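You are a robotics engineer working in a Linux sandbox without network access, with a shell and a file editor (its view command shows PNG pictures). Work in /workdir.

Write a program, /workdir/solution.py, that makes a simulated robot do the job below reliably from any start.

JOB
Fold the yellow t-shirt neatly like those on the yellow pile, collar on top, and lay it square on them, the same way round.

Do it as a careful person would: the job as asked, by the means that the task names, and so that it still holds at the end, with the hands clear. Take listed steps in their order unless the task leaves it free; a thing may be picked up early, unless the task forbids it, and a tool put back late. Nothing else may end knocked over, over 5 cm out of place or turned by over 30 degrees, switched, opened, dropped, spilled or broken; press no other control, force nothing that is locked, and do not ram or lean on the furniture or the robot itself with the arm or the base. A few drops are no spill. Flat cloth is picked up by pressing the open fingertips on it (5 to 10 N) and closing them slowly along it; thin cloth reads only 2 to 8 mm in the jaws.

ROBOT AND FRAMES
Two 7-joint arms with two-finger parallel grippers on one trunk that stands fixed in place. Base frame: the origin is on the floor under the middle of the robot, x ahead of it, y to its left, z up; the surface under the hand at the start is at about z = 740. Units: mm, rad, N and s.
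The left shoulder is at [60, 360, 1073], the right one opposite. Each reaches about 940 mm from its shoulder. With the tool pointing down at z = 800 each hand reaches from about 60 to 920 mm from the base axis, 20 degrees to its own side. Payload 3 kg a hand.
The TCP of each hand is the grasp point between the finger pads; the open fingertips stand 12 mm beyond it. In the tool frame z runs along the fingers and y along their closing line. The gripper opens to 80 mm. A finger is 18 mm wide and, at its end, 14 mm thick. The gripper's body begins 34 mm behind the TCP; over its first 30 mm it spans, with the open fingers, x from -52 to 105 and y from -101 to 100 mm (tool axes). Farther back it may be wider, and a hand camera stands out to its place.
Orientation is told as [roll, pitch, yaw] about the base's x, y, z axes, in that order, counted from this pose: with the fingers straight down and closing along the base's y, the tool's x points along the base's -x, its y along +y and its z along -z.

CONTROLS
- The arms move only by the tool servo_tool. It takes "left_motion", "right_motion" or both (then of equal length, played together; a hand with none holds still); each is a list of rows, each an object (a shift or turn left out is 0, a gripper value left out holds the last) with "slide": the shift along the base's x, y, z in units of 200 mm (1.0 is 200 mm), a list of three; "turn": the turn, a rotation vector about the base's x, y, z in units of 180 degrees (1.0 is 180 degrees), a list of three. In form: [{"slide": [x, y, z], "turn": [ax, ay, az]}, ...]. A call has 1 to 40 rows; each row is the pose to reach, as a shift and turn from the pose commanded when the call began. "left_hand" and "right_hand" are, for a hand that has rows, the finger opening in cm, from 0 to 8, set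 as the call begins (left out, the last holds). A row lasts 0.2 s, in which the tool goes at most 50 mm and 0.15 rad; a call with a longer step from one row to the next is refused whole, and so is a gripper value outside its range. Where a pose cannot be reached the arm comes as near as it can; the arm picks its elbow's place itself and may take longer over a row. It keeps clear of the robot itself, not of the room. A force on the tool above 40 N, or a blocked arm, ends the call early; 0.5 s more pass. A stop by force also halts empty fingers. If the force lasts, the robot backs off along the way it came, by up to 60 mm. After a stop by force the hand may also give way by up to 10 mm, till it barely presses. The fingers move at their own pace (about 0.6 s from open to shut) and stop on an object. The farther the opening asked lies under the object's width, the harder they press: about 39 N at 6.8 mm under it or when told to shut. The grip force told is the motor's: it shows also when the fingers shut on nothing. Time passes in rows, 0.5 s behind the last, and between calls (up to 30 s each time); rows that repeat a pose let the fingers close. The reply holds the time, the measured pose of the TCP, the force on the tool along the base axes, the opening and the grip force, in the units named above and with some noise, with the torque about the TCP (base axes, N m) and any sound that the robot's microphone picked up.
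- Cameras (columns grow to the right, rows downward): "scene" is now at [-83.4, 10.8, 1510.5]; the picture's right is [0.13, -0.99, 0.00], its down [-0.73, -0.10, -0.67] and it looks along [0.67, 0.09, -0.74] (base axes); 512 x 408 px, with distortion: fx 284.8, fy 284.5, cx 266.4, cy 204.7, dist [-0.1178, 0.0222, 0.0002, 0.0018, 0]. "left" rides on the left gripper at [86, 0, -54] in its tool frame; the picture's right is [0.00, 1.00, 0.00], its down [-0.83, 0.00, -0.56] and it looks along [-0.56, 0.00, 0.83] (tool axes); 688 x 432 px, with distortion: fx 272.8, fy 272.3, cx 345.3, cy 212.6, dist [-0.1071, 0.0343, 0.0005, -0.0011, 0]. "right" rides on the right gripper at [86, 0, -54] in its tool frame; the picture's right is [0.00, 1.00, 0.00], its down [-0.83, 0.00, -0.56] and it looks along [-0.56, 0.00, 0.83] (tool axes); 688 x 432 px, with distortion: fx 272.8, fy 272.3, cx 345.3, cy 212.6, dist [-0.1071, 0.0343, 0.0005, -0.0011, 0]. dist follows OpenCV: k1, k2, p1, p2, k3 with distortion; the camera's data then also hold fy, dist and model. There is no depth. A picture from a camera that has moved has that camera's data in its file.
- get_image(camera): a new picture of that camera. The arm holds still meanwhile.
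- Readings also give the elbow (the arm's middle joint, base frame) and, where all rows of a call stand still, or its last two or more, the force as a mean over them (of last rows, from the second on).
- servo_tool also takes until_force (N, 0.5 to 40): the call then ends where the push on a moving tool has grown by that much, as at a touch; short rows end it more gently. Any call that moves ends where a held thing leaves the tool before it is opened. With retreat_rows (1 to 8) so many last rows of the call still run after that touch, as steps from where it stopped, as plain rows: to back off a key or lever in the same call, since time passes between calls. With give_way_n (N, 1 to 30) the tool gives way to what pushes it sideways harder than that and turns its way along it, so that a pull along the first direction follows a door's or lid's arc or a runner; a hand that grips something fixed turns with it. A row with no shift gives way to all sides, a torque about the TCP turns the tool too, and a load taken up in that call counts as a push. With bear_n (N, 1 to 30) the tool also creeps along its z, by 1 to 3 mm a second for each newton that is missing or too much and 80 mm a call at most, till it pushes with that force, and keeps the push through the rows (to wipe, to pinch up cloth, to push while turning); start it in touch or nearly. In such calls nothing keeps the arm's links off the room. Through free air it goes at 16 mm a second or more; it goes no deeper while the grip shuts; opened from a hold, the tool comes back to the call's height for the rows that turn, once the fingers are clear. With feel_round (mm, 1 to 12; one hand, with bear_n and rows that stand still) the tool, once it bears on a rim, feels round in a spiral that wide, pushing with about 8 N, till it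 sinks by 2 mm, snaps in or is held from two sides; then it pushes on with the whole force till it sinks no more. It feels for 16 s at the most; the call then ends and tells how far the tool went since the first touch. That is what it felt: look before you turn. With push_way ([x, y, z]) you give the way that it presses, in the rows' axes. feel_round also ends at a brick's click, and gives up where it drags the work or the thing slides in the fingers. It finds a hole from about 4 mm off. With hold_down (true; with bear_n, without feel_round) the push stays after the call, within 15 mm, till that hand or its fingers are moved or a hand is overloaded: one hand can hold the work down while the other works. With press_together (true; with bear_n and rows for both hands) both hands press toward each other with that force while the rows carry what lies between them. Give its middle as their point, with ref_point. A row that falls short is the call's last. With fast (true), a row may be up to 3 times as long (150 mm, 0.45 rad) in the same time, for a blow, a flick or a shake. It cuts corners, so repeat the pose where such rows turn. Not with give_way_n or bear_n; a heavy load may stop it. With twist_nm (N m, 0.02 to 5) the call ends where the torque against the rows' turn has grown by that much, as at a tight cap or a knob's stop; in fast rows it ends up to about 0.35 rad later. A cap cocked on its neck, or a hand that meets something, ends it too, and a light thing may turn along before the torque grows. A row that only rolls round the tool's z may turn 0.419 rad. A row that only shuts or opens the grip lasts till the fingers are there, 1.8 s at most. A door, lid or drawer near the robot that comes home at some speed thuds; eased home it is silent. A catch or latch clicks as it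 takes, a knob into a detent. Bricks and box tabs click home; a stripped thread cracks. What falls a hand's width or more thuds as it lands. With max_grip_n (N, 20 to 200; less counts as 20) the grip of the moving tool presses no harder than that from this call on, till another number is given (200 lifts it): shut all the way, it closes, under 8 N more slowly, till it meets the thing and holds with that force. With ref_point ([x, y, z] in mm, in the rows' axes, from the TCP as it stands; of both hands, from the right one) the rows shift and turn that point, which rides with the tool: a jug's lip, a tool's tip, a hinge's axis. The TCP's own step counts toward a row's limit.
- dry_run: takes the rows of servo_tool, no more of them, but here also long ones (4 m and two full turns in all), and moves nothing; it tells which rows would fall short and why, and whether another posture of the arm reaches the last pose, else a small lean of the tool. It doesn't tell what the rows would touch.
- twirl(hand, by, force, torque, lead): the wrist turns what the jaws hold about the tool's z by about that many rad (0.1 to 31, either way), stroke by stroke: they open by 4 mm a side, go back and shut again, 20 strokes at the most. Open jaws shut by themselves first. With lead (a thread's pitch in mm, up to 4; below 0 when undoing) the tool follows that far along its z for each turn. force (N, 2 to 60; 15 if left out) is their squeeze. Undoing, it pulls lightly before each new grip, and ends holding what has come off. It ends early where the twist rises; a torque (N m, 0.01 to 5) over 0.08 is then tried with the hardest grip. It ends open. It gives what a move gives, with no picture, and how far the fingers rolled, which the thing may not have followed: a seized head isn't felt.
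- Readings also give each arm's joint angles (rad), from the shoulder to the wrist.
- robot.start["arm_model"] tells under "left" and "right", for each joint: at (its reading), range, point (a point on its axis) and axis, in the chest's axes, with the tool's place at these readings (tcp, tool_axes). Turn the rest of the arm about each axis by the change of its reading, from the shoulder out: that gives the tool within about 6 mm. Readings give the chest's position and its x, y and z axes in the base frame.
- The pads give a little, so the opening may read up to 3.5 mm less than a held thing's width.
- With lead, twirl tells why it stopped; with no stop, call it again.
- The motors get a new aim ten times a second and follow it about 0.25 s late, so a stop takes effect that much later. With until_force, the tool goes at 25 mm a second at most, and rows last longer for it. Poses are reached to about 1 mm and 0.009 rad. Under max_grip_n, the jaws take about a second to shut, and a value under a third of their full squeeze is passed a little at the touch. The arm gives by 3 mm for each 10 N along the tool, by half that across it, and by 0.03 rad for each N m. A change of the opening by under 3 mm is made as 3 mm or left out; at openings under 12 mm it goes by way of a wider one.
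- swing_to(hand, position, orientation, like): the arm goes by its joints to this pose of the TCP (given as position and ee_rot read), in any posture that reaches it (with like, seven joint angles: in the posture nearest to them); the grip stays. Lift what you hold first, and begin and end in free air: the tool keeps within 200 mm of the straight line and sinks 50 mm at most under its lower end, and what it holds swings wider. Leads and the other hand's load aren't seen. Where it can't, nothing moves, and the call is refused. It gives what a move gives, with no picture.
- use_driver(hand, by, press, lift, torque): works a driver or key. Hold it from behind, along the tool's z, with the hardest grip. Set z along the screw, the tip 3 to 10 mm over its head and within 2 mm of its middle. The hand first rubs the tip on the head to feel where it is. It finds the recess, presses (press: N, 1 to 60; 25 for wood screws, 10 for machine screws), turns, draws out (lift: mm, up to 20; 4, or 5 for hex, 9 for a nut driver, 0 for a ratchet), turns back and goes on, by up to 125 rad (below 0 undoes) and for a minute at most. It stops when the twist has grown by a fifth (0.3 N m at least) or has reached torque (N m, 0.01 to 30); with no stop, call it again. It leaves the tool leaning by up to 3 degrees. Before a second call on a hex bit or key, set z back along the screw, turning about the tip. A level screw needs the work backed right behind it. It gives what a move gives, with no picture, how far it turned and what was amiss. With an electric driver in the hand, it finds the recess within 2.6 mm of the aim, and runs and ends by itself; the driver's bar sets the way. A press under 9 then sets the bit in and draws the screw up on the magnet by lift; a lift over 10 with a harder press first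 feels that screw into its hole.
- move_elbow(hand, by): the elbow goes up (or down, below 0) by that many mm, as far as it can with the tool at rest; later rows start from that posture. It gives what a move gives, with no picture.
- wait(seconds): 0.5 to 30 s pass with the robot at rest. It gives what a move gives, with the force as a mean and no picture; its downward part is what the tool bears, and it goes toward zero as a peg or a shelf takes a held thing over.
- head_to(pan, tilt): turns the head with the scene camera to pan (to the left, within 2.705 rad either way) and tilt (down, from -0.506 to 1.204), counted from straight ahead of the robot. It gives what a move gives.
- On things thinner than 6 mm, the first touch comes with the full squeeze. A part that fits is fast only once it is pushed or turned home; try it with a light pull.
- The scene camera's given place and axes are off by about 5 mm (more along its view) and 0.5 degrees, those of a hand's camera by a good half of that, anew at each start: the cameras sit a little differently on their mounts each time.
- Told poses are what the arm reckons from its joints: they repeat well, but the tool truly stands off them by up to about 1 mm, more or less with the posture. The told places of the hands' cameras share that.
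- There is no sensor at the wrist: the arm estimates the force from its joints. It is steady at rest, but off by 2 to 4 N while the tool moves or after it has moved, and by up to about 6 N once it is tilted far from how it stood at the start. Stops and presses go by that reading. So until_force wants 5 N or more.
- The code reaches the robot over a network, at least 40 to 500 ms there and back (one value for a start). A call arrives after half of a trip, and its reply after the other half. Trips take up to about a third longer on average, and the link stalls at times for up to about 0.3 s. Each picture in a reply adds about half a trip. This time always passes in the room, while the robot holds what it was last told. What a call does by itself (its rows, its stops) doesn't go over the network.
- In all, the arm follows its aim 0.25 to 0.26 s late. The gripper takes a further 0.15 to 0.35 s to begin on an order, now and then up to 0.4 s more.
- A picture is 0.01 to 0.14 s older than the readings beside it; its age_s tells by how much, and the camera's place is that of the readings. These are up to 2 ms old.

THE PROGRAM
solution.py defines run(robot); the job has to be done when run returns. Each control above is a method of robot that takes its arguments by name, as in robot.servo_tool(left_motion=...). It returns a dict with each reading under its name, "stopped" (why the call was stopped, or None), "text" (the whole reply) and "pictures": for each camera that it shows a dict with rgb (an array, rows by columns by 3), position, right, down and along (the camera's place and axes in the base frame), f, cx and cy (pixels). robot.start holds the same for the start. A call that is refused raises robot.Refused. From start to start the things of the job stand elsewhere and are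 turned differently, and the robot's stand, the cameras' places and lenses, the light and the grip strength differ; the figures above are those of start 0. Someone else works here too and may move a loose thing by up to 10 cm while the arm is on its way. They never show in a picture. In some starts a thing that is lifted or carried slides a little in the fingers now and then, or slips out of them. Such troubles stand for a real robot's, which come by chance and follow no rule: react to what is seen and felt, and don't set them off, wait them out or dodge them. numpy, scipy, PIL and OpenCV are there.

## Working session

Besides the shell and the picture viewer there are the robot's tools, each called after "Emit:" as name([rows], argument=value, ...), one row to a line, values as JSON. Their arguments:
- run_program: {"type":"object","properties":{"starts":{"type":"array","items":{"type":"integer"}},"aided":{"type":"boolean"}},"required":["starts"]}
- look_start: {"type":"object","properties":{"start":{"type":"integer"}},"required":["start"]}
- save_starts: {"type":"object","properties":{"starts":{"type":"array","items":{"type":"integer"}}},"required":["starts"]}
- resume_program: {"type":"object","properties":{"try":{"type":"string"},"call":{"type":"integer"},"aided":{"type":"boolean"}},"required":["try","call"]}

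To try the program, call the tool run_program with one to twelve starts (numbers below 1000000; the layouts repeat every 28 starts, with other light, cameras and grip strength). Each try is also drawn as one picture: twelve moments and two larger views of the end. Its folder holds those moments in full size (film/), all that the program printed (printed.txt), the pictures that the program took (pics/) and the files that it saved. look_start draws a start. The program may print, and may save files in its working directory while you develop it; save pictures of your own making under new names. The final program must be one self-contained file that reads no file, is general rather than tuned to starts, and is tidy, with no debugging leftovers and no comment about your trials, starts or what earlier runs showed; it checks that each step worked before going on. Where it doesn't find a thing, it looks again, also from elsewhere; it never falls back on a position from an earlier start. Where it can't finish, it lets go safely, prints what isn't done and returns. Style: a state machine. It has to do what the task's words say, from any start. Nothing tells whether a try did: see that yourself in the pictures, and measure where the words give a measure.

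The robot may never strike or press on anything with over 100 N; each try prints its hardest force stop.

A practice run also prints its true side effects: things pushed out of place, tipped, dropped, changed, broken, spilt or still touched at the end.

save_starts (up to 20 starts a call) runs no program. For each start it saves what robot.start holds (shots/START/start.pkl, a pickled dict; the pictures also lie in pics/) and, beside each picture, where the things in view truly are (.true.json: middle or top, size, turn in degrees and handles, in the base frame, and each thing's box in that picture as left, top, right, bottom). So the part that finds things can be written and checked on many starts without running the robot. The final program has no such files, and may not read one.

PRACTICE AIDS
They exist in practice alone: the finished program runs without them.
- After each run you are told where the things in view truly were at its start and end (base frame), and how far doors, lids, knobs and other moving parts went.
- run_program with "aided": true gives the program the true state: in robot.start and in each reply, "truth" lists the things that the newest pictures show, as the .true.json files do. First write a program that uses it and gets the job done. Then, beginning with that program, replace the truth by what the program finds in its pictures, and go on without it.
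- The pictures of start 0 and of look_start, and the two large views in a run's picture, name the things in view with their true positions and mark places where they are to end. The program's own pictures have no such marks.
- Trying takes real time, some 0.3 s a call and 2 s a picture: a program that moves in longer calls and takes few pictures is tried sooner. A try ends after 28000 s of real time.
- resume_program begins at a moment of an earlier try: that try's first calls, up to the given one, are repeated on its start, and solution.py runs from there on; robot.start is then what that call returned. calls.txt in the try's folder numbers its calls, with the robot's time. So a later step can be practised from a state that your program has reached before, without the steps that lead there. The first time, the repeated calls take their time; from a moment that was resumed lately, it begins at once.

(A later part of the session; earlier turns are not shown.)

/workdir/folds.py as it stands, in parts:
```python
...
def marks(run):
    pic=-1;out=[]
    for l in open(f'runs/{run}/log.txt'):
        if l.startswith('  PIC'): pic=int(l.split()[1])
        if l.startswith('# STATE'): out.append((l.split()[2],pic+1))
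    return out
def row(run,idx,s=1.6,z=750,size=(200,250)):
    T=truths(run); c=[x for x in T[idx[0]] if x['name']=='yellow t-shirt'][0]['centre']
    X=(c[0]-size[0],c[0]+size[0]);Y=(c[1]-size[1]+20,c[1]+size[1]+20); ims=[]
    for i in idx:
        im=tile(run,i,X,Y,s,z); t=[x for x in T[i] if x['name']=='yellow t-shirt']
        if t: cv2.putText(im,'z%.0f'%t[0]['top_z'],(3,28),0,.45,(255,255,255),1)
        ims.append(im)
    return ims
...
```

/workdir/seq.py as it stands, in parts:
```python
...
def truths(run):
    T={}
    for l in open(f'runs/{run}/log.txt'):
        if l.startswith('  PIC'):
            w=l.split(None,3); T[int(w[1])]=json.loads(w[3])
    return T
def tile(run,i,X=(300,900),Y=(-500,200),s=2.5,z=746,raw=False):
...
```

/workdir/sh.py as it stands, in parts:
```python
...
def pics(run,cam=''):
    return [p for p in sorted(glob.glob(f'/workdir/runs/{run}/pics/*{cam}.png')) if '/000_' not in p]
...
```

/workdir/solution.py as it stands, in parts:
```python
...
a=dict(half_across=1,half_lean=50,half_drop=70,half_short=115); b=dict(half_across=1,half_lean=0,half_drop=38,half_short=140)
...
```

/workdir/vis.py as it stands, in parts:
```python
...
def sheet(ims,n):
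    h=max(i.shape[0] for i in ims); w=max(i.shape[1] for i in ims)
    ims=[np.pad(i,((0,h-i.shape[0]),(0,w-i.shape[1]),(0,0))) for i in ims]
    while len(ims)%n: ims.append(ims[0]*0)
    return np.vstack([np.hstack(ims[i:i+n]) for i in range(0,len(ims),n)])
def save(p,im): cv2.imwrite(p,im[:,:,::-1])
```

```bash
cd /workdir && sed -n 420,780p shirt.py
```

```text
    def call(self, tool, **arguments):
        reply = getattr(self.robot, tool)(**arguments)
        if "left_position" in reply:
            self.now = reply
        return reply

    def mind_elbow(self, hand):
        """Keep the elbow high, and the left one in line with its shoulder, away from the wall beside it."""
        joints = np.array(self.now[hand + "_joint angles"])
        free = self.position(hand)[2] > TABLE + 115 and len(self.holding) < 2
        if hand == "left" and free and joints[1] < 0.7 and abs(joints[0] - joints[2]) > self.left_play:
            joints[[0, 2]] = joints[[0, 2]].mean()
            try:
                self.call("swing_to", hand=hand, position=self.now["left_position"],
                          orientation=self.now["left_ee_rot"], like=joints.tolist())
                return
            except self.robot.Refused:
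                note("swing refused")
        arm = unit(wrist(hand, self.position(hand), self.turn(hand)))
        elbow = np.array(self.now[hand + "_elbow"]) - shoulder(hand)
        elbow -= arm * (elbow @ arm)
        up = unit([0, 0, 1] - arm * arm[2])
        if unit(elbow) @ up < np.cos(np.radians(30)):
            self.call("move_elbow", hand=hand, by=float(0.8 * (np.linalg.norm(elbow) * up[2] - elbow[2])))

    def move(self, ways, step=48.0, grip=None, pause=0, rest=0, **options):
        """Take each hand along its list of poses; `pause` and `rest` are still rows before and after."""
        def numbers(hand, point, turn):
            yaw, lean = split_yaw(hand, point, turn)
            return np.r_[point, lean, np.radians(yaw)]

        def pose(state):
            return state[:3], Rotation.from_rotvec(state[3:6]) * attitude(np.degrees(state[6]))

        for hand in ways:
            if ways[hand]:
                self.mind_elbow(hand)
        last = {h: numbers(h, self.position(h), self.turn(h)) for h in ways}
        states = {h: [last[h]] * pause for h in ways}
        for poses in zip(*ways.values()):
            goals = {h: numbers(h, point, pose(last[h])[1] if turn is None else turn)
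                     for h, (point, turn) in zip(ways, poses)}
            changes = np.array([goals[h] - last[h] for h in ways])
            count = max(np.linalg.norm(changes[:, :3], axis=1).max() / step,
                        np.linalg.norm(changes[:, 3:], axis=1).max() / 0.135)
            for h in ways:
                states[h] += list(np.linspace(last[h], goals[h], int(count) + 2)[1:])
            last = goals
        for h in ways:
            states[h] += [last[h]] * rest
        for h, opening in (grip or {}).items():
            options[h + "_hand"] = opening / 10
            if opening > 0:
                self.holding.discard(h)
        for first in range(0, max(map(len, states.values())), 40):
            for h in ways:
                point, back = self.position(h), self.turn(h).inv()
                options[h + "_motion"] = [
                    {"slide": ((p - point) / 200).tolist(), "turn": ((q * back).as_rotvec() / np.pi).tolist()}
                    for p, q in map(pose, states[h][first:first + 40])]
            stopped = self.call("servo_tool", **options)["stopped"]
            lost = {h for h in self.holding if not self.has_cloth(h)}
            if lost:
                self.holding -= lost
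                raise Setback("the cloth slipped out of the %s hand" % " and ".join(sorted(lost)))
            if stopped and "until_force" in options:
                return True
            if stopped:
                raise Setback("a move was stopped: %s" % stopped)
            if "bear_n" not in options:
                ends = {h: states[h][first:first + 40][-1][:3] for h in ways}
                if any(np.linalg.norm(self.position(h) - ends[h]) > 40 for h in ways):
                    raise Setback("a hand fell short of its goal")
        return False

    def stay(self, hands, rows=1, **options):
        self.move({h: [] for h in hands}, rest=rows, **options)

    def close(self, hands, **options):
        """Shut these hands; tell whether each has cloth."""
        self.stay(hands, grip={h: 0 for h in hands}, **options)
        self.holding |= {h for h in hands if self.has_cloth(h)}
        return self.holding >= set(hands)


# ---------------------------------------------------------------- the job

Pinch = namedtuple("Pinch", "cost point yaw pitch end_yaw")


def sideways(hand, pitch=-75):
    return attitude(-75 * SIDE[hand], pitch)


def parked(hand):
    return (580, 270 if hand == "left" else -450, 1130), attitude(-20 * SIDE[hand])


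def crowding(points):
    """The hand nearer to the robot, and how far it lies on its own side of the other arm."""
    near = min(HANDS, key=lambda h: points[h][0])
    far = OTHER[near]
    base = shoulder(far)[:2]
    return near, SIDE[near] * (points[near] - base) @ perp(unit(points[far] - base))


class Job:
    def __init__(self, robot):
        self.arms = Arms(robot)
        self.gain = {name: white_balance(p["rgb"]) for name, p in robot.start["pictures"].items()}
        self.basket_home = None
        self.hem_hands, self.regrasps, self.misses = set(), [], 0
        self.holds, self.expected = [], []

    # ---- seeing

    def shot(self, camera):
        picture = self.arms.call("get_image", camera=camera)["pictures"][camera]
        return Shot(picture, self.gain[camera], camera != "scene")

    def viewpoint(self, hand, target, height, yaw=0):
        point = at(np.asarray(target) + toward(yaw) * (95 - 0.34 * height), TABLE + height - 68)
        turn = attitude(yaw, 10)
        while extension(hand, point, turn) > 700:
            point[:2] -= 5 * toward(azimuth(hand, point))
        return point, turn

    def look(self, hand, target, height=470, yaw=0):
        """Picture of a place on the table; an idle other hand goes out of the way."""
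        ways, other = {hand: [self.viewpoint(hand, target, height, yaw)]}, OTHER[hand]
        if other not in self.arms.holding:
            ways[other] = [parked(other)]
        self.arms.move(ways, grip={h: 80 for h in ways}, rest=1)
        return self.shot(hand)

    def shirt_in(self, plan):
        found = blobs(plan.cloth & self.top & ~morph(self.pile.mask, cv2.MORPH_DILATE, 16), 6000)
        if not found:
            raise Setback("the shirt is not where it was put")
        return found[0]

    def measure_pile(self, shot, around):
        low, high = shot.plan(TABLE + 6), shot.plan(PILE_TOP - 2)
        found = blobs(low.cloth & high.cloth, 20000)
        mask = min(found, key=lambda m: np.linalg.norm(GRID[m].mean(0) - around))
        angle = heading(GRID[mask].mean(0) - GRID[mask & high.red].mean(0))
        return Block(mask, angle)

    def measure_basket(self, shot, around):
        plan = shot.plan(RIM)
        table = np.any(blobs(plan.table, 3000), 0) & self.top
        solid = morph(convex(table) & ~table & plan.seen, cv2.MORPH_OPEN, 25)
        mask = convex(min(blobs(solid, 20000), key=lambda m: np.linalg.norm(GRID[m].mean(0) - around)))
        middle, sides, angle = cv2.minAreaRect(GRID[mask].astype(np.float32))
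        self.basket = Frame(middle, wrap(angle + 90 * (sides[1] > sides[0]), 180))
        self.basket_width = min(sides)
        self.to_basket = distance_map(mask)
        note("basket", np.round(middle), np.round(sides), "%.1f" % self.basket.angle)

    # ---- handling

    def low_pose(self, hand, point, yaw):
        """Cost and pitch of a pose with the fingertips on the table, within reach and clear of the basket."""
        if abs(yaw - easy_yaw(hand, point)) > WRIST:
            return 1e3, 0
        point = at(point, TABLE + 12)
        options = []
        for pitch in range(-18, 31, 4):
            turn = attitude(yaw, pitch)
            corners = point + turn.apply(BODY)
            overlap = np.minimum(RIM + 5 - corners[:, 2], 8 - value_at(self.to_basket, corners)).max()
            strain = extension(hand, point, turn) - 705
            options.append((0.8 * abs(pitch) + 5 * max(overlap, 0) + 8 * max(strain, 0), pitch))
        return min(options)

    def plan_pinch(self, hand, point, closing, fuss=1.0, end=None, turned=0):
        """The best pinch at a point, closing along about this heading; it is to go to `end`, turned so far."""
        options = []
        for yaw in usable(hand, point, closing - 90 + np.arange(0, 360, 15)):
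            cost, pitch = self.low_pose(hand, point, yaw)
            cost += fuss * abs(wrap(yaw + 90 - closing, 180))
            twist = 0
            if end is not None and cost < 1e3:
                extra, twist = min((0.8 * abs(t) + self.low_pose(hand, end, yaw + turned + t)[0], t)
                                   for t in (0, -15, 15, -30, 30, -60, 60))
                cost += extra
            options.append(Pinch(cost, point, yaw, pitch, yaw + turned + twist))
        return min(options, key=lambda pinch: pinch.cost)

    def pinch(self, pinches, opening, thickness=4, scoop=None, floor=TABLE):
        """Press the open fingertips on the cloth and close them; a hand that misses tries again, wider."""
        arms, ways = self.arms, {}
        for hand, pinch in pinches.items():
            note("pinch", hand, np.round(pinch.point), "cost %.0f yaw %.0f pitch %d end %.0f" % (pinch.cost, *pinch[2:]))
            ways[hand] = [reaching(hand, at(pinch.point, floor + 170), pinch.yaw)]
        for extra in (0, 12, 24):
            for hand in ways:
                turn = attitude(pinches[hand].yaw, pinches[hand].pitch)
                turn = turn if scoop is None else tilt(scoop, P["carry_tilt"]) * turn
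                ways[hand] += [(at(pinches[hand].point, floor + z), turn) for z in (90, 34 + thickness, 15 + thickness)]
            arms.move(ways, grip={h: min(opening + extra, 80) for h in ways})
            for _ in range(4):
                arms.stay(ways, rows=4, bear_n=8)
                if all(arms.now[h + "_wrist_force"][2] > 4 for h in ways):
                    break
            if arms.close(ways, bear_n=8):
                return
            ways = {h: [(arms.position(h) + [0, 0, 50], None)] for h in ways if h not in arms.holding}
            note("missed", list(ways))
            arms.move(ways)
            ways = {h: [] for h in ways}
        raise Setback("a pinch caught nothing")

    def let_go(self, hands, opening=36, away=(0, 0)):
        arms = self.arms
        ways = {h: [(arms.position(h) + at(away, up), None) for up in (35, 110)] for h in hands}
        arms.move(ways, grip={h: opening for h in hands}, pause=4)

    def pat(self, frame, spots, z):
        """Press the cloth flat at these spots with the right hand's fingertips."""
        yaw = min(usable("right", frame.origin, frame.angle + np.array([0, 180])),
                  key=lambda yaw: abs(yaw - easy_yaw("right", frame.origin)))
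        self.arms.move({"right": [reaching("right", at(frame.world(spots[0]), z + 100), yaw)]}, grip={"right": 24})
        self.arms.move({"right": [reaching("right", at(frame.world(spot), z + up), yaw)
                                  for spot in spots for up in (50, 50, 0, 0, 0, 50)]}, step=30)

    def pair(self):
        """Middle, heading and length of the line from the right hand to the left."""
        left, right = (self.arms.position(h) for h in HANDS)
        return (left + right) / 2, 90 + wrap(heading(left - right) - 90), np.linalg.norm((left - right)[:2])

    def carry(self, stages, **options):
        """Move both hands as a pair; a stage is middle, heading, length, both yaws and both least leans."""
        middle, line, span = self.pair()
        last = np.r_[middle, line, span, [self.arms.yaw(h) for h in HANDS], 0, 0]
        ways = {h: [] for h in HANDS}
        for stage in map(np.hstack, stages):
            for state in np.linspace(last, stage, int(abs(stage[3] - last[3]) / 22) + 2)[1:]:
                for i, h in enumerate(HANDS):
                    point = state[:3] + at(SIDE[h] * state[4] / 2 * toward(state[3]), 0)
                    ways[h].append(reaching(h, point, state[5 + i], state[7 + i]))
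            last = stage
        self.arms.move(ways, **options)

    def tighten(self, most):
        """Part the hands till the cloth between them is taut; gives the distance at which it hangs straight."""
        arms = self.arms
        _, line, span = self.pair()
        extra = at(toward(line), 0) * max(most - span, 10) / 2
        taut = arms.move({h: [(arms.position(h) + SIDE[h] * extra, None)] for h in HANDS}, step=5, until_force=6)
        note("span %.0f -> %.0f" % (span, self.pair()[2]))
        return self.pair()[2] - (18 if taut else 8)

    def lay_out(self, end, line, end_yaws, hang, most):
        """Lift the shirt by both hands, draw it taut and trail it onto the table till the hands are at `end`."""
        middle, first, span = self.pair()
        yaws = np.array([self.arms.yaw(h) for h in HANDS])
        end_yaws = np.array([end_yaws[h] for h in HANDS])
        across = line > 135
        drag = toward(line - 90 if across else 180)
        held = min(line, 115)
        early = first + (held - first) / 4
        self.carry([(middle + [0, 0, 110], early, span - 6, yaws + early - first, (8, 8)),
                    ((610, -40, TABLE + hang + 80), held, span - 10, end_yaws + held - line, (20, 15))])
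        span = self.tighten(most)
        self.shot("scene")

        def stage(before, height):
            duck = across * min(height / 300, 1)
            return (at(end - before * drag, TABLE + height), line, span, end_yaws - [P["duck_yaw"] * duck, 0],
                    (12 + (P["duck_lean"] - 12) * duck, P["far_lean"] if duck > 0.3 else 8))

        self.carry([stage(hang + P["tow"] + 10, hang + 45)], rest=3)
        self.carry([stage(hang + P["tow"], hang), stage(hang / 2 + P["tow"], hang / 2),
                    stage(35 + P["tow"], 50), stage(0, 27)], step=35)
        self.let_go(HANDS)
        self.lies_around = end - LENGTH / 2 * drag
        return span

    def swing_over(self, ends, yaws, rises, lean):
        """Carry each hand in an arc to its end point, the fingers trailing more and more."""
        arms, ways = self.arms, {}
        for hand, end in ends.items():
            start, first = arms.position(hand), arms.yaw(hand)
            ways[hand] = []
            for t in np.linspace(0, 1, 11)[1:]:
                across = (1 - np.cos(np.pi * t)) / 2
                point = start + (end - start) * across
                point[2] = max(point[2], TABLE + 15 + rises[hand] * np.sin(np.pi * t))
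                ways[hand].append((point, first + (yaws[hand] - first) * across, across))
            back = heading(start - end)
            final = (leaning(hand, end, yaws[hand], back, lean)[1] * reaching(hand, end, yaws[hand])[1].inv()).magnitude()
            note("lean", hand, "%.0f" % np.degrees(final))
            ways[hand] = [leaning(hand, point, yaw, back, np.degrees(final) * across) for point, yaw, across in ways[hand]]
        arms.move(ways, step=30, rest=1)

    def slide_basket(self, goal):
        """Take the basket by its right wall and slide it to this frame."""
        arms, hand = self.arms, "left"
        for _ in range(4):
            basket = self.basket
            if np.linalg.norm(basket.origin - goal.origin) < 18 and abs(wrap(basket.angle - goal.angle, 180)) < 8:
                return
            wall = [self.basket_width / 2 - 6, 0]

            def pose(frame, z):
                return at(frame.world(wall), z), attitude(frame.angle)

            arms.move({hand: [pose(basket, RIM + 70), pose(basket, RIM + 20), pose(basket, RIM - 16)]}, grip={hand: 56})
            arms.stay([hand], grip={hand: 0})
            note("basket wall", arms.now[hand + "_finger_gap"])
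            if arms.now[hand + "_finger_gap"] > 1.5:
                arms.move({hand: [pose(basket, RIM - 14), pose(goal, RIM - 14), pose(goal, RIM - 16)]}, step=25)
            self.let_go([hand], 56)
            self.measure_basket(self.look(hand, goal.origin - [0, 60], 420), goal.origin)
        raise Setback("the basket would not slide")

    # ---- states

    def survey(self):
        arms = self.arms
        arms.move({"left": [self.viewpoint("left", (540, 180), 520)],
                   "right": [self.viewpoint("right", (540, -330), 520)]}, rest=1)
        plan = self.shot("right").plan(TABLE)
        table = blobs(plan.table, 100000)[0]
        self.near = np.median([GRID[:, j, 0][table[:, j]].min() for j in np.flatnonzero(table.any(0))])
        self.top = (GRID[..., 0] > self.near + 3) & (GRID[..., 0] < self.near + 700)
        self.top &= GRID[..., 1] > GRID[table][:, 1].min()
        things = [GRID[m].mean(0) for m in blobs(plan.cloth & self.top, 8000)]
        heap, pile = max(things, key=lambda p: p[1]), min(things, key=lambda p: p[1])
        arms.move({"left": [self.viewpoint("left", heap, 450)],
                   "right": [self.viewpoint("right", pile, 400)]}, rest=1)
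        self.pile = self.measure_pile(self.shot("right"), pile)
        shot = self.shot("left")
        table = blobs(shot.plan(TABLE).table & self.top, 50000)[0]
        self.left_edge = np.median([GRID[i, :, 1][table[i]].max() for i in np.flatnonzero(table.any(1))])
        self.top &= GRID[..., 1] < self.left_edge + 20
        arms.left_play = np.interp(self.left_edge, [470, 570], [0.45, 1.1])
        if self.near > 440:
            P.update(slant=3, duck_yaw=45, duck_lean=60)
        self.measure_basket(shot, heap)
        self.heap = GRID[self.shirt_in(shot.plan(RIM + 15))].mean(0)
        note("near", self.near, "left", self.left_edge, self.pile, "heap", self.heap.round())
        return self.pick_up

    def pick_up(self):
        """Lift the shirt out of the basket."""
        arms, hand = self.arms, "left"
        arms.move({hand: [reaching(hand, at(self.heap, z), 0) for z in (RIM + 80, RIM + 8 - 12 * self.misses)]},
                  grip={hand: 80})
        if not arms.close([hand]):
            self.misses = (self.misses + 1) % 3
            raise Setback("the grip in the basket caught nothing")
        arms.move({hand: [reaching(hand, at(self.heap, 1150), 0, least=10)]})
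        self.regrasps, self.hem_hands, self.misses = [], set(), 0
        return self.shake_out

    def pick_corner(self):
        """Lift the shirt off the table by the point that looks most like a corner of its hem."""
        mask = self.shirt.mask
        depth = distance_map(mask)
```

```bash
cd /workdir && sed -n 780,1103p shirt.py
```

```text
        depth = distance_map(mask)
        rim = (depth < -11) & (depth > -15) & (GRID[..., 0] > self.near + 25)
        points, costs = GRID[rim], 300 * squareness(mask)[rim]
        costs += np.maximum(np.min([np.linalg.norm(points - shoulder(h)[:2], axis=1) for h in HANDS], 0) - 780, 0)
        costs += np.maximum(50 - value_at(distance_map(self.pile.mask), points), 0)
        spot = points[costs.argmin()]
        inward = heading(GRID[mask][np.linalg.norm(GRID[mask] - spot, axis=1) < 60].mean(0) - spot)
        pinches = {h: self.plan_pinch(h, spot, inward, 0.3) for h in HANDS}
        hand = min(HANDS, key=lambda h: pinches[h].cost + 40 * (h == "left"))
        self.arms.move({OTHER[hand]: [parked(OTHER[hand])]})
        self.pinch({hand: pinches[hand]}, 44, thickness=12)
        self.arms.move({hand: [reaching(hand, at(spot, 1150), pinches[hand].yaw, least=10)]})
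        self.regrasps = [hand] if self.shirt.local(spot)[1] < LENGTH / 2 else []
        self.hem_hands = set(self.regrasps)
        return self.shake_out

    def lowest_point(self, holder):
        """Let the free hand face the hanging shirt's lower end and find it with two cameras."""
        arms, hand = self.arms, OTHER[holder]
        top = arms.position(holder)
        scene = self.shot("scene")
        sheet = np.array([[top[0], top[1] + dy, z] for dy in range(-120, 121, 5) for z in range(900, int(top[2]), 5)])
        sheet = sheet[scene.shows_cloth(sheet, self.pile.box(25))]
        if len(sheet) < 100:
            raise Setback("nothing hangs from the hand")
        low = np.sort(sheet[:, 2])[3]
        ahead = sideways(hand).apply(DOWN[:, 2])
        arms.move({hand: [(at(top, low) - 250 * ahead, sideways(hand))]}, grip={hand: 80})
        steps = np.arange(-150, 150, 5.0)
        cloud = np.stack(np.meshgrid(top[0] + steps, top[1] + steps, low + np.arange(-80, 100, 5.0)), -1).reshape(-1, 3)
        cloud = cloud[self.shot(hand).shows_cloth(cloud)]
        cloud = cloud[self.shot("scene").shows_cloth(cloud, self.pile.box(25))]
        if len(cloud) < 50:
            raise Setback("the lower end of the shirt was not found")
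        low = np.sort(cloud[:, 2])[5]
        return at(np.median(cloud[cloud[:, 2] < low + 14], 0), low + 18), ahead

    def hang_point(self, holder):
        return np.array([560, -20, 1450] if holder == "left" else [590, -190, 1450])

    def shake_out(self):
        """Pass the shirt from hand to hand by its lowest point till it hangs between two far corners."""
        arms = self.arms
        holder = min(arms.holding)
        hand, top = OTHER[holder], self.hang_point(holder)
        if abs(arms.now["head pan, tilt"][1] - 0.5) > 0.05:
            arms.call("head_to", pan=-0.1, tilt=0.5)
        arms.move({holder: [(top, sideways(holder, -50))],
                   hand: [((top[0] - 60, top[1] + SIDE[hand] * 280, 1170), sideways(hand))]}, grip={hand: 80}, rest=2)
        if holder == "right" and self.basket_home is None:
            return self.make_room
        tip, ahead = self.lowest_point(holder)
        tip[2] += 12 * self.misses
        arms.move({hand: [(tip - 100 * ahead, None), (tip + (8 + 6 * min(self.misses, 2)) * ahead, None)]}, step=45)
        if not arms.close([hand]):
            arms.move({hand: [(tip - 200 * ahead, None)]}, grip={hand: 80}, pause=3)
            self.misses = (self.misses + 1) % 5
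            if self.misses:
                return self.shake_out
            raise Setback("the lower end of the shirt could not be caught")
        self.misses = 0
        self.regrasps.append(hand)
        self.hem_hands = {self.regrasps[0]}
        self.span = np.linalg.norm(tip - arms.position(holder))
        note("regrasp", len(self.regrasps), hand, "length %.0f" % self.span)
        if len(self.regrasps) >= 3 and self.span > 425 or len(self.regrasps) >= 4 and self.span > 350:
            return self.find_corner
        arms.move({h: [((top[0], -70 + SIDE[h] * 0.4 * self.span, 1300), sideways(h, -45))] for h in HANDS})
        arms.stay([holder], rows=4, grip={holder: 80})
        return self.shake_out

    def make_room(self):
        """Slide the emptied basket to the table's left edge."""
        self.measure_basket(self.look("left", self.basket.origin, 420), self.basket.origin)
        self.basket_home = self.basket
        self.slide_basket(Frame((self.basket.origin[0], min(self.left_edge, 500) - self.basket_width / 2 - 10), 0))
        return self.shake_out

    def find_corner(self):
        """Lay the shirt down as a triangle, keep the hem's corner and take the triangle's tip."""
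        arms, half = self.arms, 0.46 * self.span
        x, y = max(self.near + 30, 420), -50
        arms.move({h: [((560, y + SIDE[h] * 0.9 * half, 1250), sideways(h, -40)),
                       reaching(h, (x + 270, y + SIDE[h] * half, 1080), -80 * SIDE[h], least=20)] for h in HANDS}, rest=2)
        arms.move({h: [reaching(h, (x + dx, y + SIDE[h] * half, z), -85 * SIDE[h], least=6)
                       for dx, z in ((230, 1010), (40, 830), (0, 795))] for h in HANDS}, step=35)
        arms.call("head_to", pan=-0.15, tilt=0.8)
        points = GRID[self.shirt_in(self.shot("scene").plan(TABLE + 8))]
        tip = (points[points[:, 0] > points[:, 0].max() - 45][:, 1].mean() - y) / half
        keeper = self.regrasps[0]
        if self.span > 425 and tip * SIDE[keeper] < -0.15:
            keeper = OTHER[keeper]
        hand, self.hem_hands = OTHER[keeper], {keeper}
        note("hem hand", keeper, "apex at %.2f" % tip)
        self.let_go([hand], 60)
        shot = self.look(hand, (x + 150, y + SIDE[hand] * 20), 400, -60 * SIDE[hand])
        mask = self.shirt_in(shot.plan(TABLE + 8))
        held = arms.position(keeper)[:2]
        points = GRID[mask] - held
        distance = np.linalg.norm(points, axis=1)
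        angle = np.degrees(np.arctan2(points[:, 0], points[:, 1] * SIDE[hand]))
        edge = angle[(distance > 150) & (distance < 300)].max()
        on_edge = (distance > 100) & (distance < 310) & (distance * np.radians(edge - angle) < 22)
        corner = points[on_edge][distance[on_edge].argmax()]
        along = unit(corner)
        outward = perp(along) * -SIDE[hand]
        spot = held + along * max(np.linalg.norm(corner) - 35, 200)
        band = np.abs((GRID[mask] - spot) @ along) < 8
        spot = spot + outward * (((GRID[mask][band] - spot) @ outward).max() - 6)
        note("corner", (held + corner).round(), "spot", spot.round())
        yaw = easy_yaw(hand, spot) + wrap(heading(outward) - 90 - easy_yaw(hand, spot), 180)
        self.pinch({hand: Pinch(0, spot, yaw, self.low_pose(hand, spot, yaw)[1], yaw)}, 36, thickness=8)
        span = self.lay_out(np.array([np.clip(self.near + 60, 420, 500), y]), 90, {h: -85 * SIDE[h] for h in HANDS}, 390, 340)
        self.expected = [0] if span < 300 else [100 * SIDE[hand]]
        self.holds = ["first"]
        return self.inspect

    def inspect(self):
        """See how the shirt lies and choose what it needs next."""
        plan = self.look("right", self.lies_around).plan(TABLE + 6)
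        mask = self.shirt_in(plan)
        score, guess = search_outline(mask, plan.red & mask, self.expected, ~self.top)
        self.shirt = shirt = Spread(mask, guess)
        self.face_up = area(plan.red & mask) > 300
        note("inspect %.0f up %d" % (score, self.face_up), shirt)
        last = self.holds[-1] if self.holds else "first"
        between = np.linalg.norm(shirt.shoulder(1, P["U"]) - shirt.shoulder(-1, P["U"]))
        if score < (800 if last == "first" else 1000) or between < 190 or len(self.holds) > 6:
            self.holds = []
            return self.pick_corner
        flat = shirt.overlap > 0.9 and shirt.top_gap < 24
        if last == "hem" and flat and not self.face_up and abs(wrap(shirt.angle + 97)) < 25:
            shirt.centre_on_collar()
            self.folded = 0
            return self.fold_side
        if last == "first" or shirt.overlap < 0.7 or last == "hem" and not flat:
            return self.take_shoulders
        return self.take_hem

    def take_pair(self, spots, end, line, fuss, hang, most):
        """Pinch two points of one end, the hands so chosen that the shirt ends face down if it can; lay it out."""
        arms, shirt, options = self.arms, self.shirt, []
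        for order in (spots, spots[::-1]):
            points = dict(zip(HANDS, shirt.world(order)))
            between = points["left"] - points["right"]
            first = 90 + wrap(heading(between) - 90)
            if abs(first - 90) > 125:
                continue
            body = shirt.world([0, LENGTH / 2]) - points["right"]
            stays = (perp(between) @ body > 0) == (line > 135)
            pinches = {h: self.plan_pinch(h, points[h], shirt.angle, fuss,
                                          end + SIDE[h] * toward(line) * np.linalg.norm(between) / 2, line - first)
                       for h in HANDS}
            cost = sum(p.cost for p in pinches.values()) + max(0, 100 - crowding(points)[1])
            options.append((cost + 400 * (self.face_up == stays and line > 135), pinches, points))
        cost, pinches, points = min(options, key=lambda option: option[0])
        near, room = crowding(points)
        note("pair cost %.0f room %.0f" % (cost, room))
        if room > 135:
            self.pinch(pinches, P["opening"])
        else:
            far = OTHER[near]
            arms.move({far: [parked(far)]})
            self.pinch({near: pinches[near]}, P["opening"])
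            arm, turned = points[near] - points[far], 0
            while crowding(points)[1] < 180 and abs(turned) < 70:
                turned -= 3 * SIDE[near]
                points[near] = points[far] + 0.94 * np.linalg.norm(arm) * toward(heading(arm) + turned)
            arms.move({near: [(arms.position(near) + [0, 0, 50], None),
                              reaching(near, at(points[near], TABLE + 70), arms.yaw(near) + turned, least=15)]})
            self.pinch({far: pinches[far]}, P["opening"])
        self.lay_out(end, line, {h: pinches[h].end_yaw for h in HANDS}, hang, most)

    def trail_end(self, half_span, length):
        """Where the hands end when they trail the shirt to the left, between the pile and the end of their reach."""
        slant = 336 * np.sin(np.radians(P["slant"]))
        x = np.clip(self.near + 228 + slant, 580, max(680, self.near + 194 + slant))
        far = np.array([x, 0]) - half_span * toward(180 - P["slant"]) - shoulder("right")[:2]
        farthest = np.sqrt(850 ** 2 - far[0] ** 2) - far[1]
        return np.array([x, max(min(farthest, 120), GRID[self.pile.mask][:, 1].max() + length + 25)])

    def take_shoulders(self):
        spots = [self.shirt.shoulder(side, P["U"]) for side in (-1, 1)]
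        note("shoulders", np.round(spots).tolist())
        self.hem_hands = set()
        self.holds.append("shoulders")
        self.take_pair(spots, np.array([max(self.near + 70, 420), -50]), 90, 1.0, 345, 2 * P["U"] + 70)
        self.expected = [180]
        return self.inspect

    def take_hem(self):
        spots = [self.shirt.hem(side) for side in (-1, 1)]
        self.hem_hands = set(HANDS)
        self.holds.append("hem")
        self.take_pair(spots, self.trail_end(143, 400), 180 - P["slant"], 0.6, 390, 340)
        self.expected = [-90]
        return self.inspect

    def fold_side(self):
        """Fold the nearer side in, or else the other one, by the hem's corner and the sleeve."""
        shirt, opening = self.shirt, P["fold_open"]
        side = -self.folded or (1 if shirt.u[0] < 0 else -1)
        lines = np.array([P["fold_hem"], P["fold_cuff"]], float)
        places = shirt.world(shirt.inner)
        allowed = (places[:, 0] > self.near + 14) & (np.linalg.norm(places - shoulder("right")[:2], axis=1) < 835)
        spots = [shirt.hem(side), shirt.corner([0.8 * side, 0.6], shirt.inner[allowed])]
        if self.folded:
            levels = np.arange(40, 341, 20)
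            slope, first = np.polyfit(levels, [shirt.edge(self.folded, level) for level in levels], 1)
            note("first fold at hem %.0f at 320 %.0f" % (first, first + slope * 320))
            lines -= 0.4 * (first + slope * np.array(spots)[:, 1] - lines)
        closing = shirt.angle + 90
        pinches = {h: self.plan_pinch(h, shirt.world(spot), closing, 2.0) for h, spot in zip(HANDS, spots)}
        note("side", side, np.round(spots).tolist(), lines.round())
        self.hem_hands = {"left"}
        self.pinch(pinches, opening)
        ends, yaws, rises = {}, {}, {}
        for h, (u, v), line in zip(HANDS, spots, lines):
            flap = abs(u) - opening / 2 - line
            ends[h] = at(shirt.world([side * (line - flap + P["bend"]), v]), TABLE + P["drop"] + 5 * abs(self.folded))
            yaws[h] = pinches[h].yaw - wrap(pinches[h].yaw + 90 - closing, 180)
            rises[h] = 0.85 * (abs(u) - line)
        self.swing_over(ends, yaws, rises, P["lean"])
        self.let_go(HANDS, 24, -side * P["exit"] * shirt.u)
        plan = self.look("right", shirt.world([0, LENGTH / 2]), 420).plan(TABLE + 8)
        if P["pat"]:
            u, v = shirt.local(ends["right"])
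            self.pat(shirt, [(u - side * 15, v - 25), (u - side * 15, v + 5), (u + side * 12, v - 10)], TABLE + 22)
            plan = self.look("right", shirt.world([0, LENGTH / 2]), 420).plan(TABLE + 8)
        shirt.see(self.shirt_in(plan))
        note("edges", [round(shirt.edge(s, v)) for s in (-1, 1) for v in (30, 200, 320, 370)])
        if self.folded:
            self.strip = Block(shirt.mask, shirt.angle)
            note("strip", self.strip)
            return self.fold_in_half
        self.folded = side
        return self.fold_side

    def fold_in_half(self):
        strip, hand = self.strip, "right"
        end = strip.world([0, strip.length - P["half_short"]])
        if P["half_across"]:
            pinch = self.plan_pinch(hand, strip.world([0, 22]), strip.angle + 90, 2.0, end)
            self.pinch({hand: pinch}, P["half_open"], thickness=10)
        else:
            pinch = self.plan_pinch(hand, strip.world([0, 12]), strip.angle, 2.0, end)
            self.pinch({hand: pinch}, P["half_open"], thickness=12, scoop=strip.angle)
        self.swing_over({hand: at(end, TABLE + P["half_drop"])}, {hand: pinch.end_yaw},
                        {hand: 125 if P["half_across"] else 150}, P["half_lean"])
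        self.let_go([hand], 44, 20 * strip.v)
        shot = self.look(hand, strip.world([0, 0.75 * strip.length]), 360)
        self.packet = Block(self.shirt_in(shot.plan(TABLE + 16)), strip.angle)
        self.upper_length = strip.length - strip.local(self.packet.origin)[1]
        note("packet", self.packet, "collar half %.0f" % self.upper_length)
        return self.stack

    def stack(self):
        arms, packet, hand = self.arms, self.packet, "right"
        self.pile = pile = self.measure_pile(self.look(hand, self.pile.middle, 400), self.pile.middle)
        note("pile", pile)
        depth = P["carry_depth"]
        pinch = self.plan_pinch(hand, packet.world([0, depth]), packet.angle, 3.0,
                                pile.world([0, depth]), wrap(pile.angle - packet.angle + 180))
        self.hem_hands = set()
        self.pinch({hand: pinch}, P["carry_open"], thickness=22, scoop=packet.angle)
        hang = packet.length - depth
        arms.move({hand: [reaching(hand, at(packet.world([0, along * hang]), TABLE + 15 + up * hang), pinch.yaw)
                          for along, up in ((0.15, 0.35), (0.4, 0.75), (0.75, 1.0), (0.8, 1.4))]}, step=30)
        self.shot("scene")
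        yaw = pinch.yaw + wrap(pile.angle - packet.angle + 180)
        end = (pile.length - self.upper_length - 10) / 2 + 4

        def pose(along, z, lean=0):
            return leaning(hand, at(pile.world([0, along]), z), yaw, pile.angle, lean)

        arms.move({hand: [pose(pile.length + 25, PILE_TOP + hang + 45)]}, step=30, rest=4)
        self.shot("scene")
        arms.move({hand: [pose(pile.length + 15, PILE_TOP + hang - 5), pose(end + 45, PILE_TOP + 65, P["carry_lean"]),
                          pose(end, PILE_TOP + 32, P["carry_lean"])]}, step=20, rest=1)
        self.let_go([hand], 40, -20 * pile.v)
        for again in (0, 1):
            plan = self.look(hand, pile.middle, 360).plan(PILE_TOP + 12)
            mask = min(blobs(plan.cloth, 20000), key=lambda m: np.linalg.norm(GRID[m].mean(0) - pile.middle))
            note("result", Block(mask, pile.angle))
            if not again:
                self.pat(pile, [(0, 25), (-45, 30), (45, 30), (30, 120), (-30, 120), (-30, 170), (30, 170)], PILE_TOP + 26)
        return self.return_basket

    def return_basket(self):
        self.measure_basket(self.look("left", self.basket.origin - [0, 60], 420), self.basket.origin)
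        self.slide_basket(self.basket_home)
        return None

    def recover(self):
        """Bring the hands up; go on with the shirt if one still holds it, else look for it."""
        arms = self.arms
        if len(arms.holding) == 2:
            arms.stay(["left"], rows=4, grip={"left": 60})
        arms.move({h: [(arms.position(h) + [0, 0, 12], None)] for h in HANDS})
        arms.move({h: [reaching(h, at(arms.position(h), max(arms.position(h)[2], 1000)), arms.yaw(h), least=15)]
                   for h in HANDS}, grip={h: 60 for h in HANDS if h not in arms.holding}, pause=3)
        self.holds, self.expected = [], []
        if arms.holding:
            self.regrasps = list(arms.holding & self.hem_hands)
            return self.shake_out
        if self.basket_home is None:
            return self.survey
        mask = self.shirt_in(self.look("right", (self.near + 280, -100), 520).plan(TABLE + 15))
        self.lies_around = GRID[mask].mean(0)
        return self.inspect


def run(robot):
    job = Job(robot)
    state, setbacks = job.survey, 0
    while state and job.arms.now["time"] < P["limit"] and setbacks < 5:
        note("STATE", state.__name__)
        try:
            state = state()
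        except Setback as trouble:
            note("SETBACK", trouble)
            state, setbacks = job.recover, setbacks + 1
        if state and state.__name__ == P["stop"]:
            break
```

```bash
cd /workdir && cat dev.py; echo ------; cat seq.py; echo ------; cat folds.py; echo -----; cat brief.py; echo ----; cat solution.py; ls runs | tail -30; ls runs/014_start2 runs/014_start2/pics | head -80
```

```text
import json,time,pickle,traceback
import numpy as np
class Logged:
    """Dev proxy: logs each call and the truth to log.txt."""
    def __init__(s,robot):
        s._r=robot; s.start=robot.start; s.Refused=robot.Refused; s._f=open('log.txt','w'); s._n=0; s._t=time.time(); s.last=robot.start; s._p=0
    def say(s,*a): print(*a,file=s._f,flush=True)
    def __getattr__(s,name):
        def call(**kw):
            r=getattr(s._r,name)(**kw); s._n+=1
            if 'left_position' in r: s.last=r
            L=s.last; f=lambda v:'('+','.join('%.0f'%x for x in v)+')'
            ex=' '.join(f'{k}={v}' for k,v in kw.items() if not k.endswith('motion'))
            s.say(f"[{s._n}] t={L['time']:.1f} real={time.time()-s._t:.0f} {name if name!='servo_tool' else ''} {ex} "+' '.join(f"{h[0].upper()}{f(L[h+'_position'])} g{L[h+'_finger_gap']} F{f(L[h+'_wrist_force'])}" for h in('left','right'))+' E '+' '.join(f(L[h+'_elbow']) for h in('left','right'))+' Q '+' '.join(','.join('%.2f'%x for x in L[h+'_joint angles']) for h in('left','right'))+(f" STOP {r['stopped']}" if r.get('stopped') else '')+(' SHORT '+r['text'][:300].replace('\n',' ') if 'short' in r.get('text','') else ''))
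            if name=='get_image':
                s.say('  PIC',s._p,kw['camera'],json.dumps(r.get('truth',[]))); s._p+=1
            return r
        return call
def which_start(robot):
    for s in range(28):
        d=pickle.load(open(f'/workdir/shots/{s}/start.pkl','rb'))
        if np.allclose(d['left_position'],robot.start['left_position'],atol=1): return s
    return -1
def launch(robot,module,variant=lambda st:{}):
    st=which_start(robot); robot=Logged(robot)
    v=variant(st); module.P.update(v); robot.say('# VARIANT',st,v)
    module.note=lambda *a:robot.say('#',*a)
    try: module.run(robot)
    except Exception: robot.say('# CRASH',traceback.format_exc()); print('CRASH')
------
import sys,json,re
from vis import *
from sh import pics
from lib0 import balance
def truths(run):
    T={}
    for l in open(f'runs/{run}/log.txt'):
        if l.startswith('  PIC'):
            w=l.split(None,3); T[int(w[1])]=json.loads(w[3])
    return T
def tile(run,i,X=(300,900),Y=(-500,200),s=2.5,z=746,raw=False):
    ps=pics(run); cam=load(ps[i]); g=balance(cam['rgb']); k=1.0/max(np.percentile(cam['rgb'],90)/200,.5); cam['rgb']=np.clip(cam['rgb']*g*k,0,255).astype(np.uint8)
    t=[x for x in truths(run).get(i,[]) if x['name']=='yellow t-shirt']
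    W,H=int((Y[1]-Y[0])/s),int((X[1]-X[0])/s)
    if raw or 'scene' in ps[i]:
        c=project(cam,t[0]['centre']) if t else np.array([256,200]); f=1.25
        M=np.array([[f,0,W/2-f*c[0]],[0,f,H/2-f*c[1]]]); im=cv2.warpAffine(cam['rgb'],M,(W,H),flags=cv2.INTER_CUBIC)
        px=lambda q:M@np.r_[project(cam,q),1]
    else:
        im=top(cam,z,X,Y,s); px=lambda q:((Y[1]-q[1])/s,(X[1]-q[0])/s)
    if t:
        for k,q in enumerate(t[0]['own_corners']+[t[0]['neck']]):
            a,b=px(q); cv2.putText(im,'0123N'[k],(int(a)-4,int(b)+4),0,.4,(255,0,0) if k<2 else (255,255,255),1)
    cv2.putText(im,f"{run.split('start')[1]} p{i}",(3,12),0,.45,(255,0,255),1)
    return im
if __name__=='__main__':
    ims=[]
    for a in sys.argv[3:]:
        st,r=a.split(':'); run=f'{sys.argv[1]}_start{st}'
        for part in r.split(','):
            lo,hi=(part.split('-')*2)[:2]
            ims+=[tile(run,i) for i in range(int(lo),min(int(hi)+1,len(pics(run))))]
    save('v/a.png',sheet(ims,int(sys.argv[2])))
------
import sys,re
from seq import *
def marks(run):
    pic=-1;out=[]
    for l in open(f'runs/{run}/log.txt'):
        if l.startswith('  PIC'): pic=int(l.split()[1])
        if l.startswith('# STATE'): out.append((l.split()[2],pic+1))
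    return out
def row(run,idx,s=1.6,z=750,size=(200,250)):
    T=truths(run); c=[x for x in T[idx[0]] if x['name']=='yellow t-shirt'][0]['centre']
    X=(c[0]-size[0],c[0]+size[0]);Y=(c[1]-size[1]+20,c[1]+size[1]+20); ims=[]
    for i in idx:
        im=tile(run,i,X,Y,s,z); t=[x for x in T[i] if x['name']=='yellow t-shirt']
        if t: cv2.putText(im,'z%.0f'%t[0]['top_z'],(3,28),0,.45,(255,255,255),1)
        ims.append(im)
    return ims
if __name__=='__main__':
    ims=[]
    for st in sys.argv[3:]:
        run=f'{sys.argv[1]}_start{st}'; p=[i for n,i in marks(run) if n=='fold_side'][0]
        ims+=row(run,[min(p+int(k),len(pics(run))-1) for k in sys.argv[2].split(',')])
    save('v/a.png',sheet(ims,len(sys.argv[2].split(','))))
-----
import sys,re,glob
run=sys.argv[1]; n=int(sys.argv[2]) if len(sys.argv)>2 else 900
for d in sorted(glob.glob(f'runs/{run}_start*'),key=lambda s:int(s.split('start')[1])):
    if len(sys.argv)>3 and d.split('start')[1] not in sys.argv[3:]: continue
    out=[];t=0;pic=-1
    for l in open(d+'/log.txt'):
        m=re.match(r'\[(\d+)\] t=([\d.]+)',l)
        if m:
            t=float(m[2]); c=m[1]
            if 'STOP' in l and 'until_force' not in l: out.append('STOP@'+c)
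            if 'SHORT' in l: out.append('SHORT@'+c)
        if l.startswith('  PIC'): pic=int(l.split()[1])
        if l.startswith('# '):
            l=l[2:].strip()
            if l.startswith('STATE'): out.append(f'|{l[6:]}@{t:.0f}/p{pic+1}' if 'shake' not in l else '.')
            elif l.startswith(('pinch','near ','corner','VARIANT','basket','pair','shoulders','hem hand','pile')) and not l.startswith('near fold'): pass
            elif l.startswith('regrasp'): w=l.split(); out.append(w[2][0]+w[4])
            else: out.append(l.replace('SETBACK','!!').replace('the ','').replace('overlap ','').replace('face_up','up'))
    print(d.split('start')[1]+':',' '.join(out)[:n]); print()
----
import sys
sys.path.insert(0,'/workdir')
import shirt,dev
A=dict(drop=26,lean=0,exit=0,carry_lean=0); B=dict(drop=42,lean=35,exit=25,carry_lean=30)
a=dict(half_across=1,half_lean=50,half_drop=70,half_short=115); b=dict(half_across=1,half_lean=0,half_drop=38,half_short=140)
c=dict(half_across=0,half_open=50,half_lean=35,half_drop=55,half_short=55)
V={2:{**B,**a},3:{**A,**a},4:{**B,**b},5:{**A,**c},7:{**B,**a},11:{**B,**c},12:{**A,**b},13:{**B,**b},14:{**B,**c},16:{**B,**a},18:{**A,**a},22:{**A,**b}}
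def run(robot):
    dev.launch(robot,shirt,lambda st:dict(V[st],limit=350,stop='return_basket'))
010_start16
010_start19
010_start26
010_start6
011_start0
011_start1
011_start10
011_start15
011_start17
011_start18
011_start19
011_start22
011_start24
011_start6
011_start8
011_start9
012_start17
013_start8
014_start11
014_start12
014_start13
014_start14
014_start16
014_start18
014_start2
014_start22
014_start3
014_start4
014_start5
014_start7
runs/014_start2:
calls.txt
film
film.png
log.txt
pics
printed.txt
solution.py

runs/014_start2/pics:
000_left.json
000_left.png
000_right.json
000_right.png
000_scene.json
000_scene.png
002_right.json
002_right.png
005_right.json
005_right.png
006_left.json
006_left.png
014_scene.json
014_scene.png
016_right.json
016_right.png
017_scene.json
017_scene.png
026_left.json
026_left.png
033_left.json
033_left.png
036_scene.json
036_scene.png
038_left.json
038_left.png
039_scene.json
039_scene.png
047_scene.json
047_scene.png
049_right.json
049_right.png
050_scene.json
050_scene.png
057_scene.json
057_scene.png
060_left.json
060_left.png
068_scene.json
068_scene.png
075_right.json
075_right.png
084_scene.json
084_scene.png
090_right.json
090_right.png
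098_scene.json
098_scene.png
107_right.json
107_right.png
117_right.json
117_right.png
122_right.json
122_right.png
132_right.json
132_right.png
138_right.json
138_right.png
146_right.json
146_right.png
148_right.json
148_right.png
155_scene.json
155_scene.png
157_scene.json
157_scene.png
161_right.json
161_right.png
167_right.json
167_right.png
```

```bash
cd /workdir && cat > pilev.py <<'EOF'
import sys
from folds import *
# last pictures of each run: packet, hang, hang, pile, pile
ims=[]
for st in sys.argv[2:]:
    run=f'{sys.argv[1]}_start{st}'; p=[i for n,i in marks(run) if n=='stack'][0]; n=len(pics(run))
    ims+=row(run,[p-1],1.0,756,(150,150))
    T=truths(run)
    for i in (p+1,p+2):
        ims.append(cv2.resize(tile(run,i,(0,300),(0,300),1.0,raw=True),(300,300)))
    for i in (p+3,p+4):
        if i<n: ims+=row(run,[i],1.0,795,(150,150))
        else: ims.append(ims[-1]*0)
save('v/a.png',sheet(ims,5))
EOF
python pilev.py 014 2 4 5 12 18 22; python brief.py 014 2500 2 4 5 12 18 22 | grep -o "strip Block.*" 
```

```text
strip Block(644,-74 a-94.7 185x425 out4 fill0.97) |fold_in_half@249/p26 lean right 47 packet Block(635,-167 a-95.9 181x234 out3 fill0.96) collar half 236 |stack@267/p27 result Block(590,-651 a27.7 199x238 out15 fill0.89) result Block(588,-651 a26.0 198x241 out16 fill0.89)
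strip Block(651,-120 a-98.2 182x434 out4 fill0.97) |fold_in_half@301/p28 lean right 0 packet Block(636,-209 a-98.7 187x247 out1 fill0.95) collar half 250 |stack@325/p29 result Block(603,-538 a-7.0 199x256 out12 fill0.91) result Block(600,-536 a-7.0 204x243 out13 fill0.93)
strip Block(632,-83 a-94.5 185x434 out4 fill0.96) |fold_in_half@287/p29 lean right 35 packet Block(622,-164 a-94.0 183x267 out8 fill0.95) collar half 269 |stack@313/p30 result Block(596,-691 a-5.4 187x285 out20 fill0.93) result Block(595,-691 a-5.9 195x279 out17 fill0.92)
strip Block(562,-63 a-98.3 177x432 out6 fill0.98) |fold_in_half@245/p26 lean right 0 packet Block(547,-156 a-100.9 179x231 out2 fill0.96) collar half 236 |stack@266/p27 result Block(444,-412 a-29.7 171x239 out4 fill0.97) result Block(444,-413 a-30.2 171x235 out7 fill0.98)
strip Block(633,-73 a-93.4 177x420 out6 fill0.97) |fold_in_half@289/p29 lean right 47 packet Block(625,-164 a-96.2 174x233 out4 fill0.98) collar half 234 |stack@312/p30 result Block(563,-484 a15.8 193x242 out8 fill0.88) result Block(563,-482 a16.8 192x246 out5 fill0.87)
strip Block(568,-64 a-94.6 179x429 out2 fill0.97) |fold_in_half@291/p26 lean right 0 packet Block(559,-154 a-95.8 175x240 out7 fill0.97) collar half 244 |stack@313/p27 result Block(416,-560 a-3.6 182x263 out12 fill0.90) result Block(414,-561 a-3.2 184x255 out12 fill0.90)
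```

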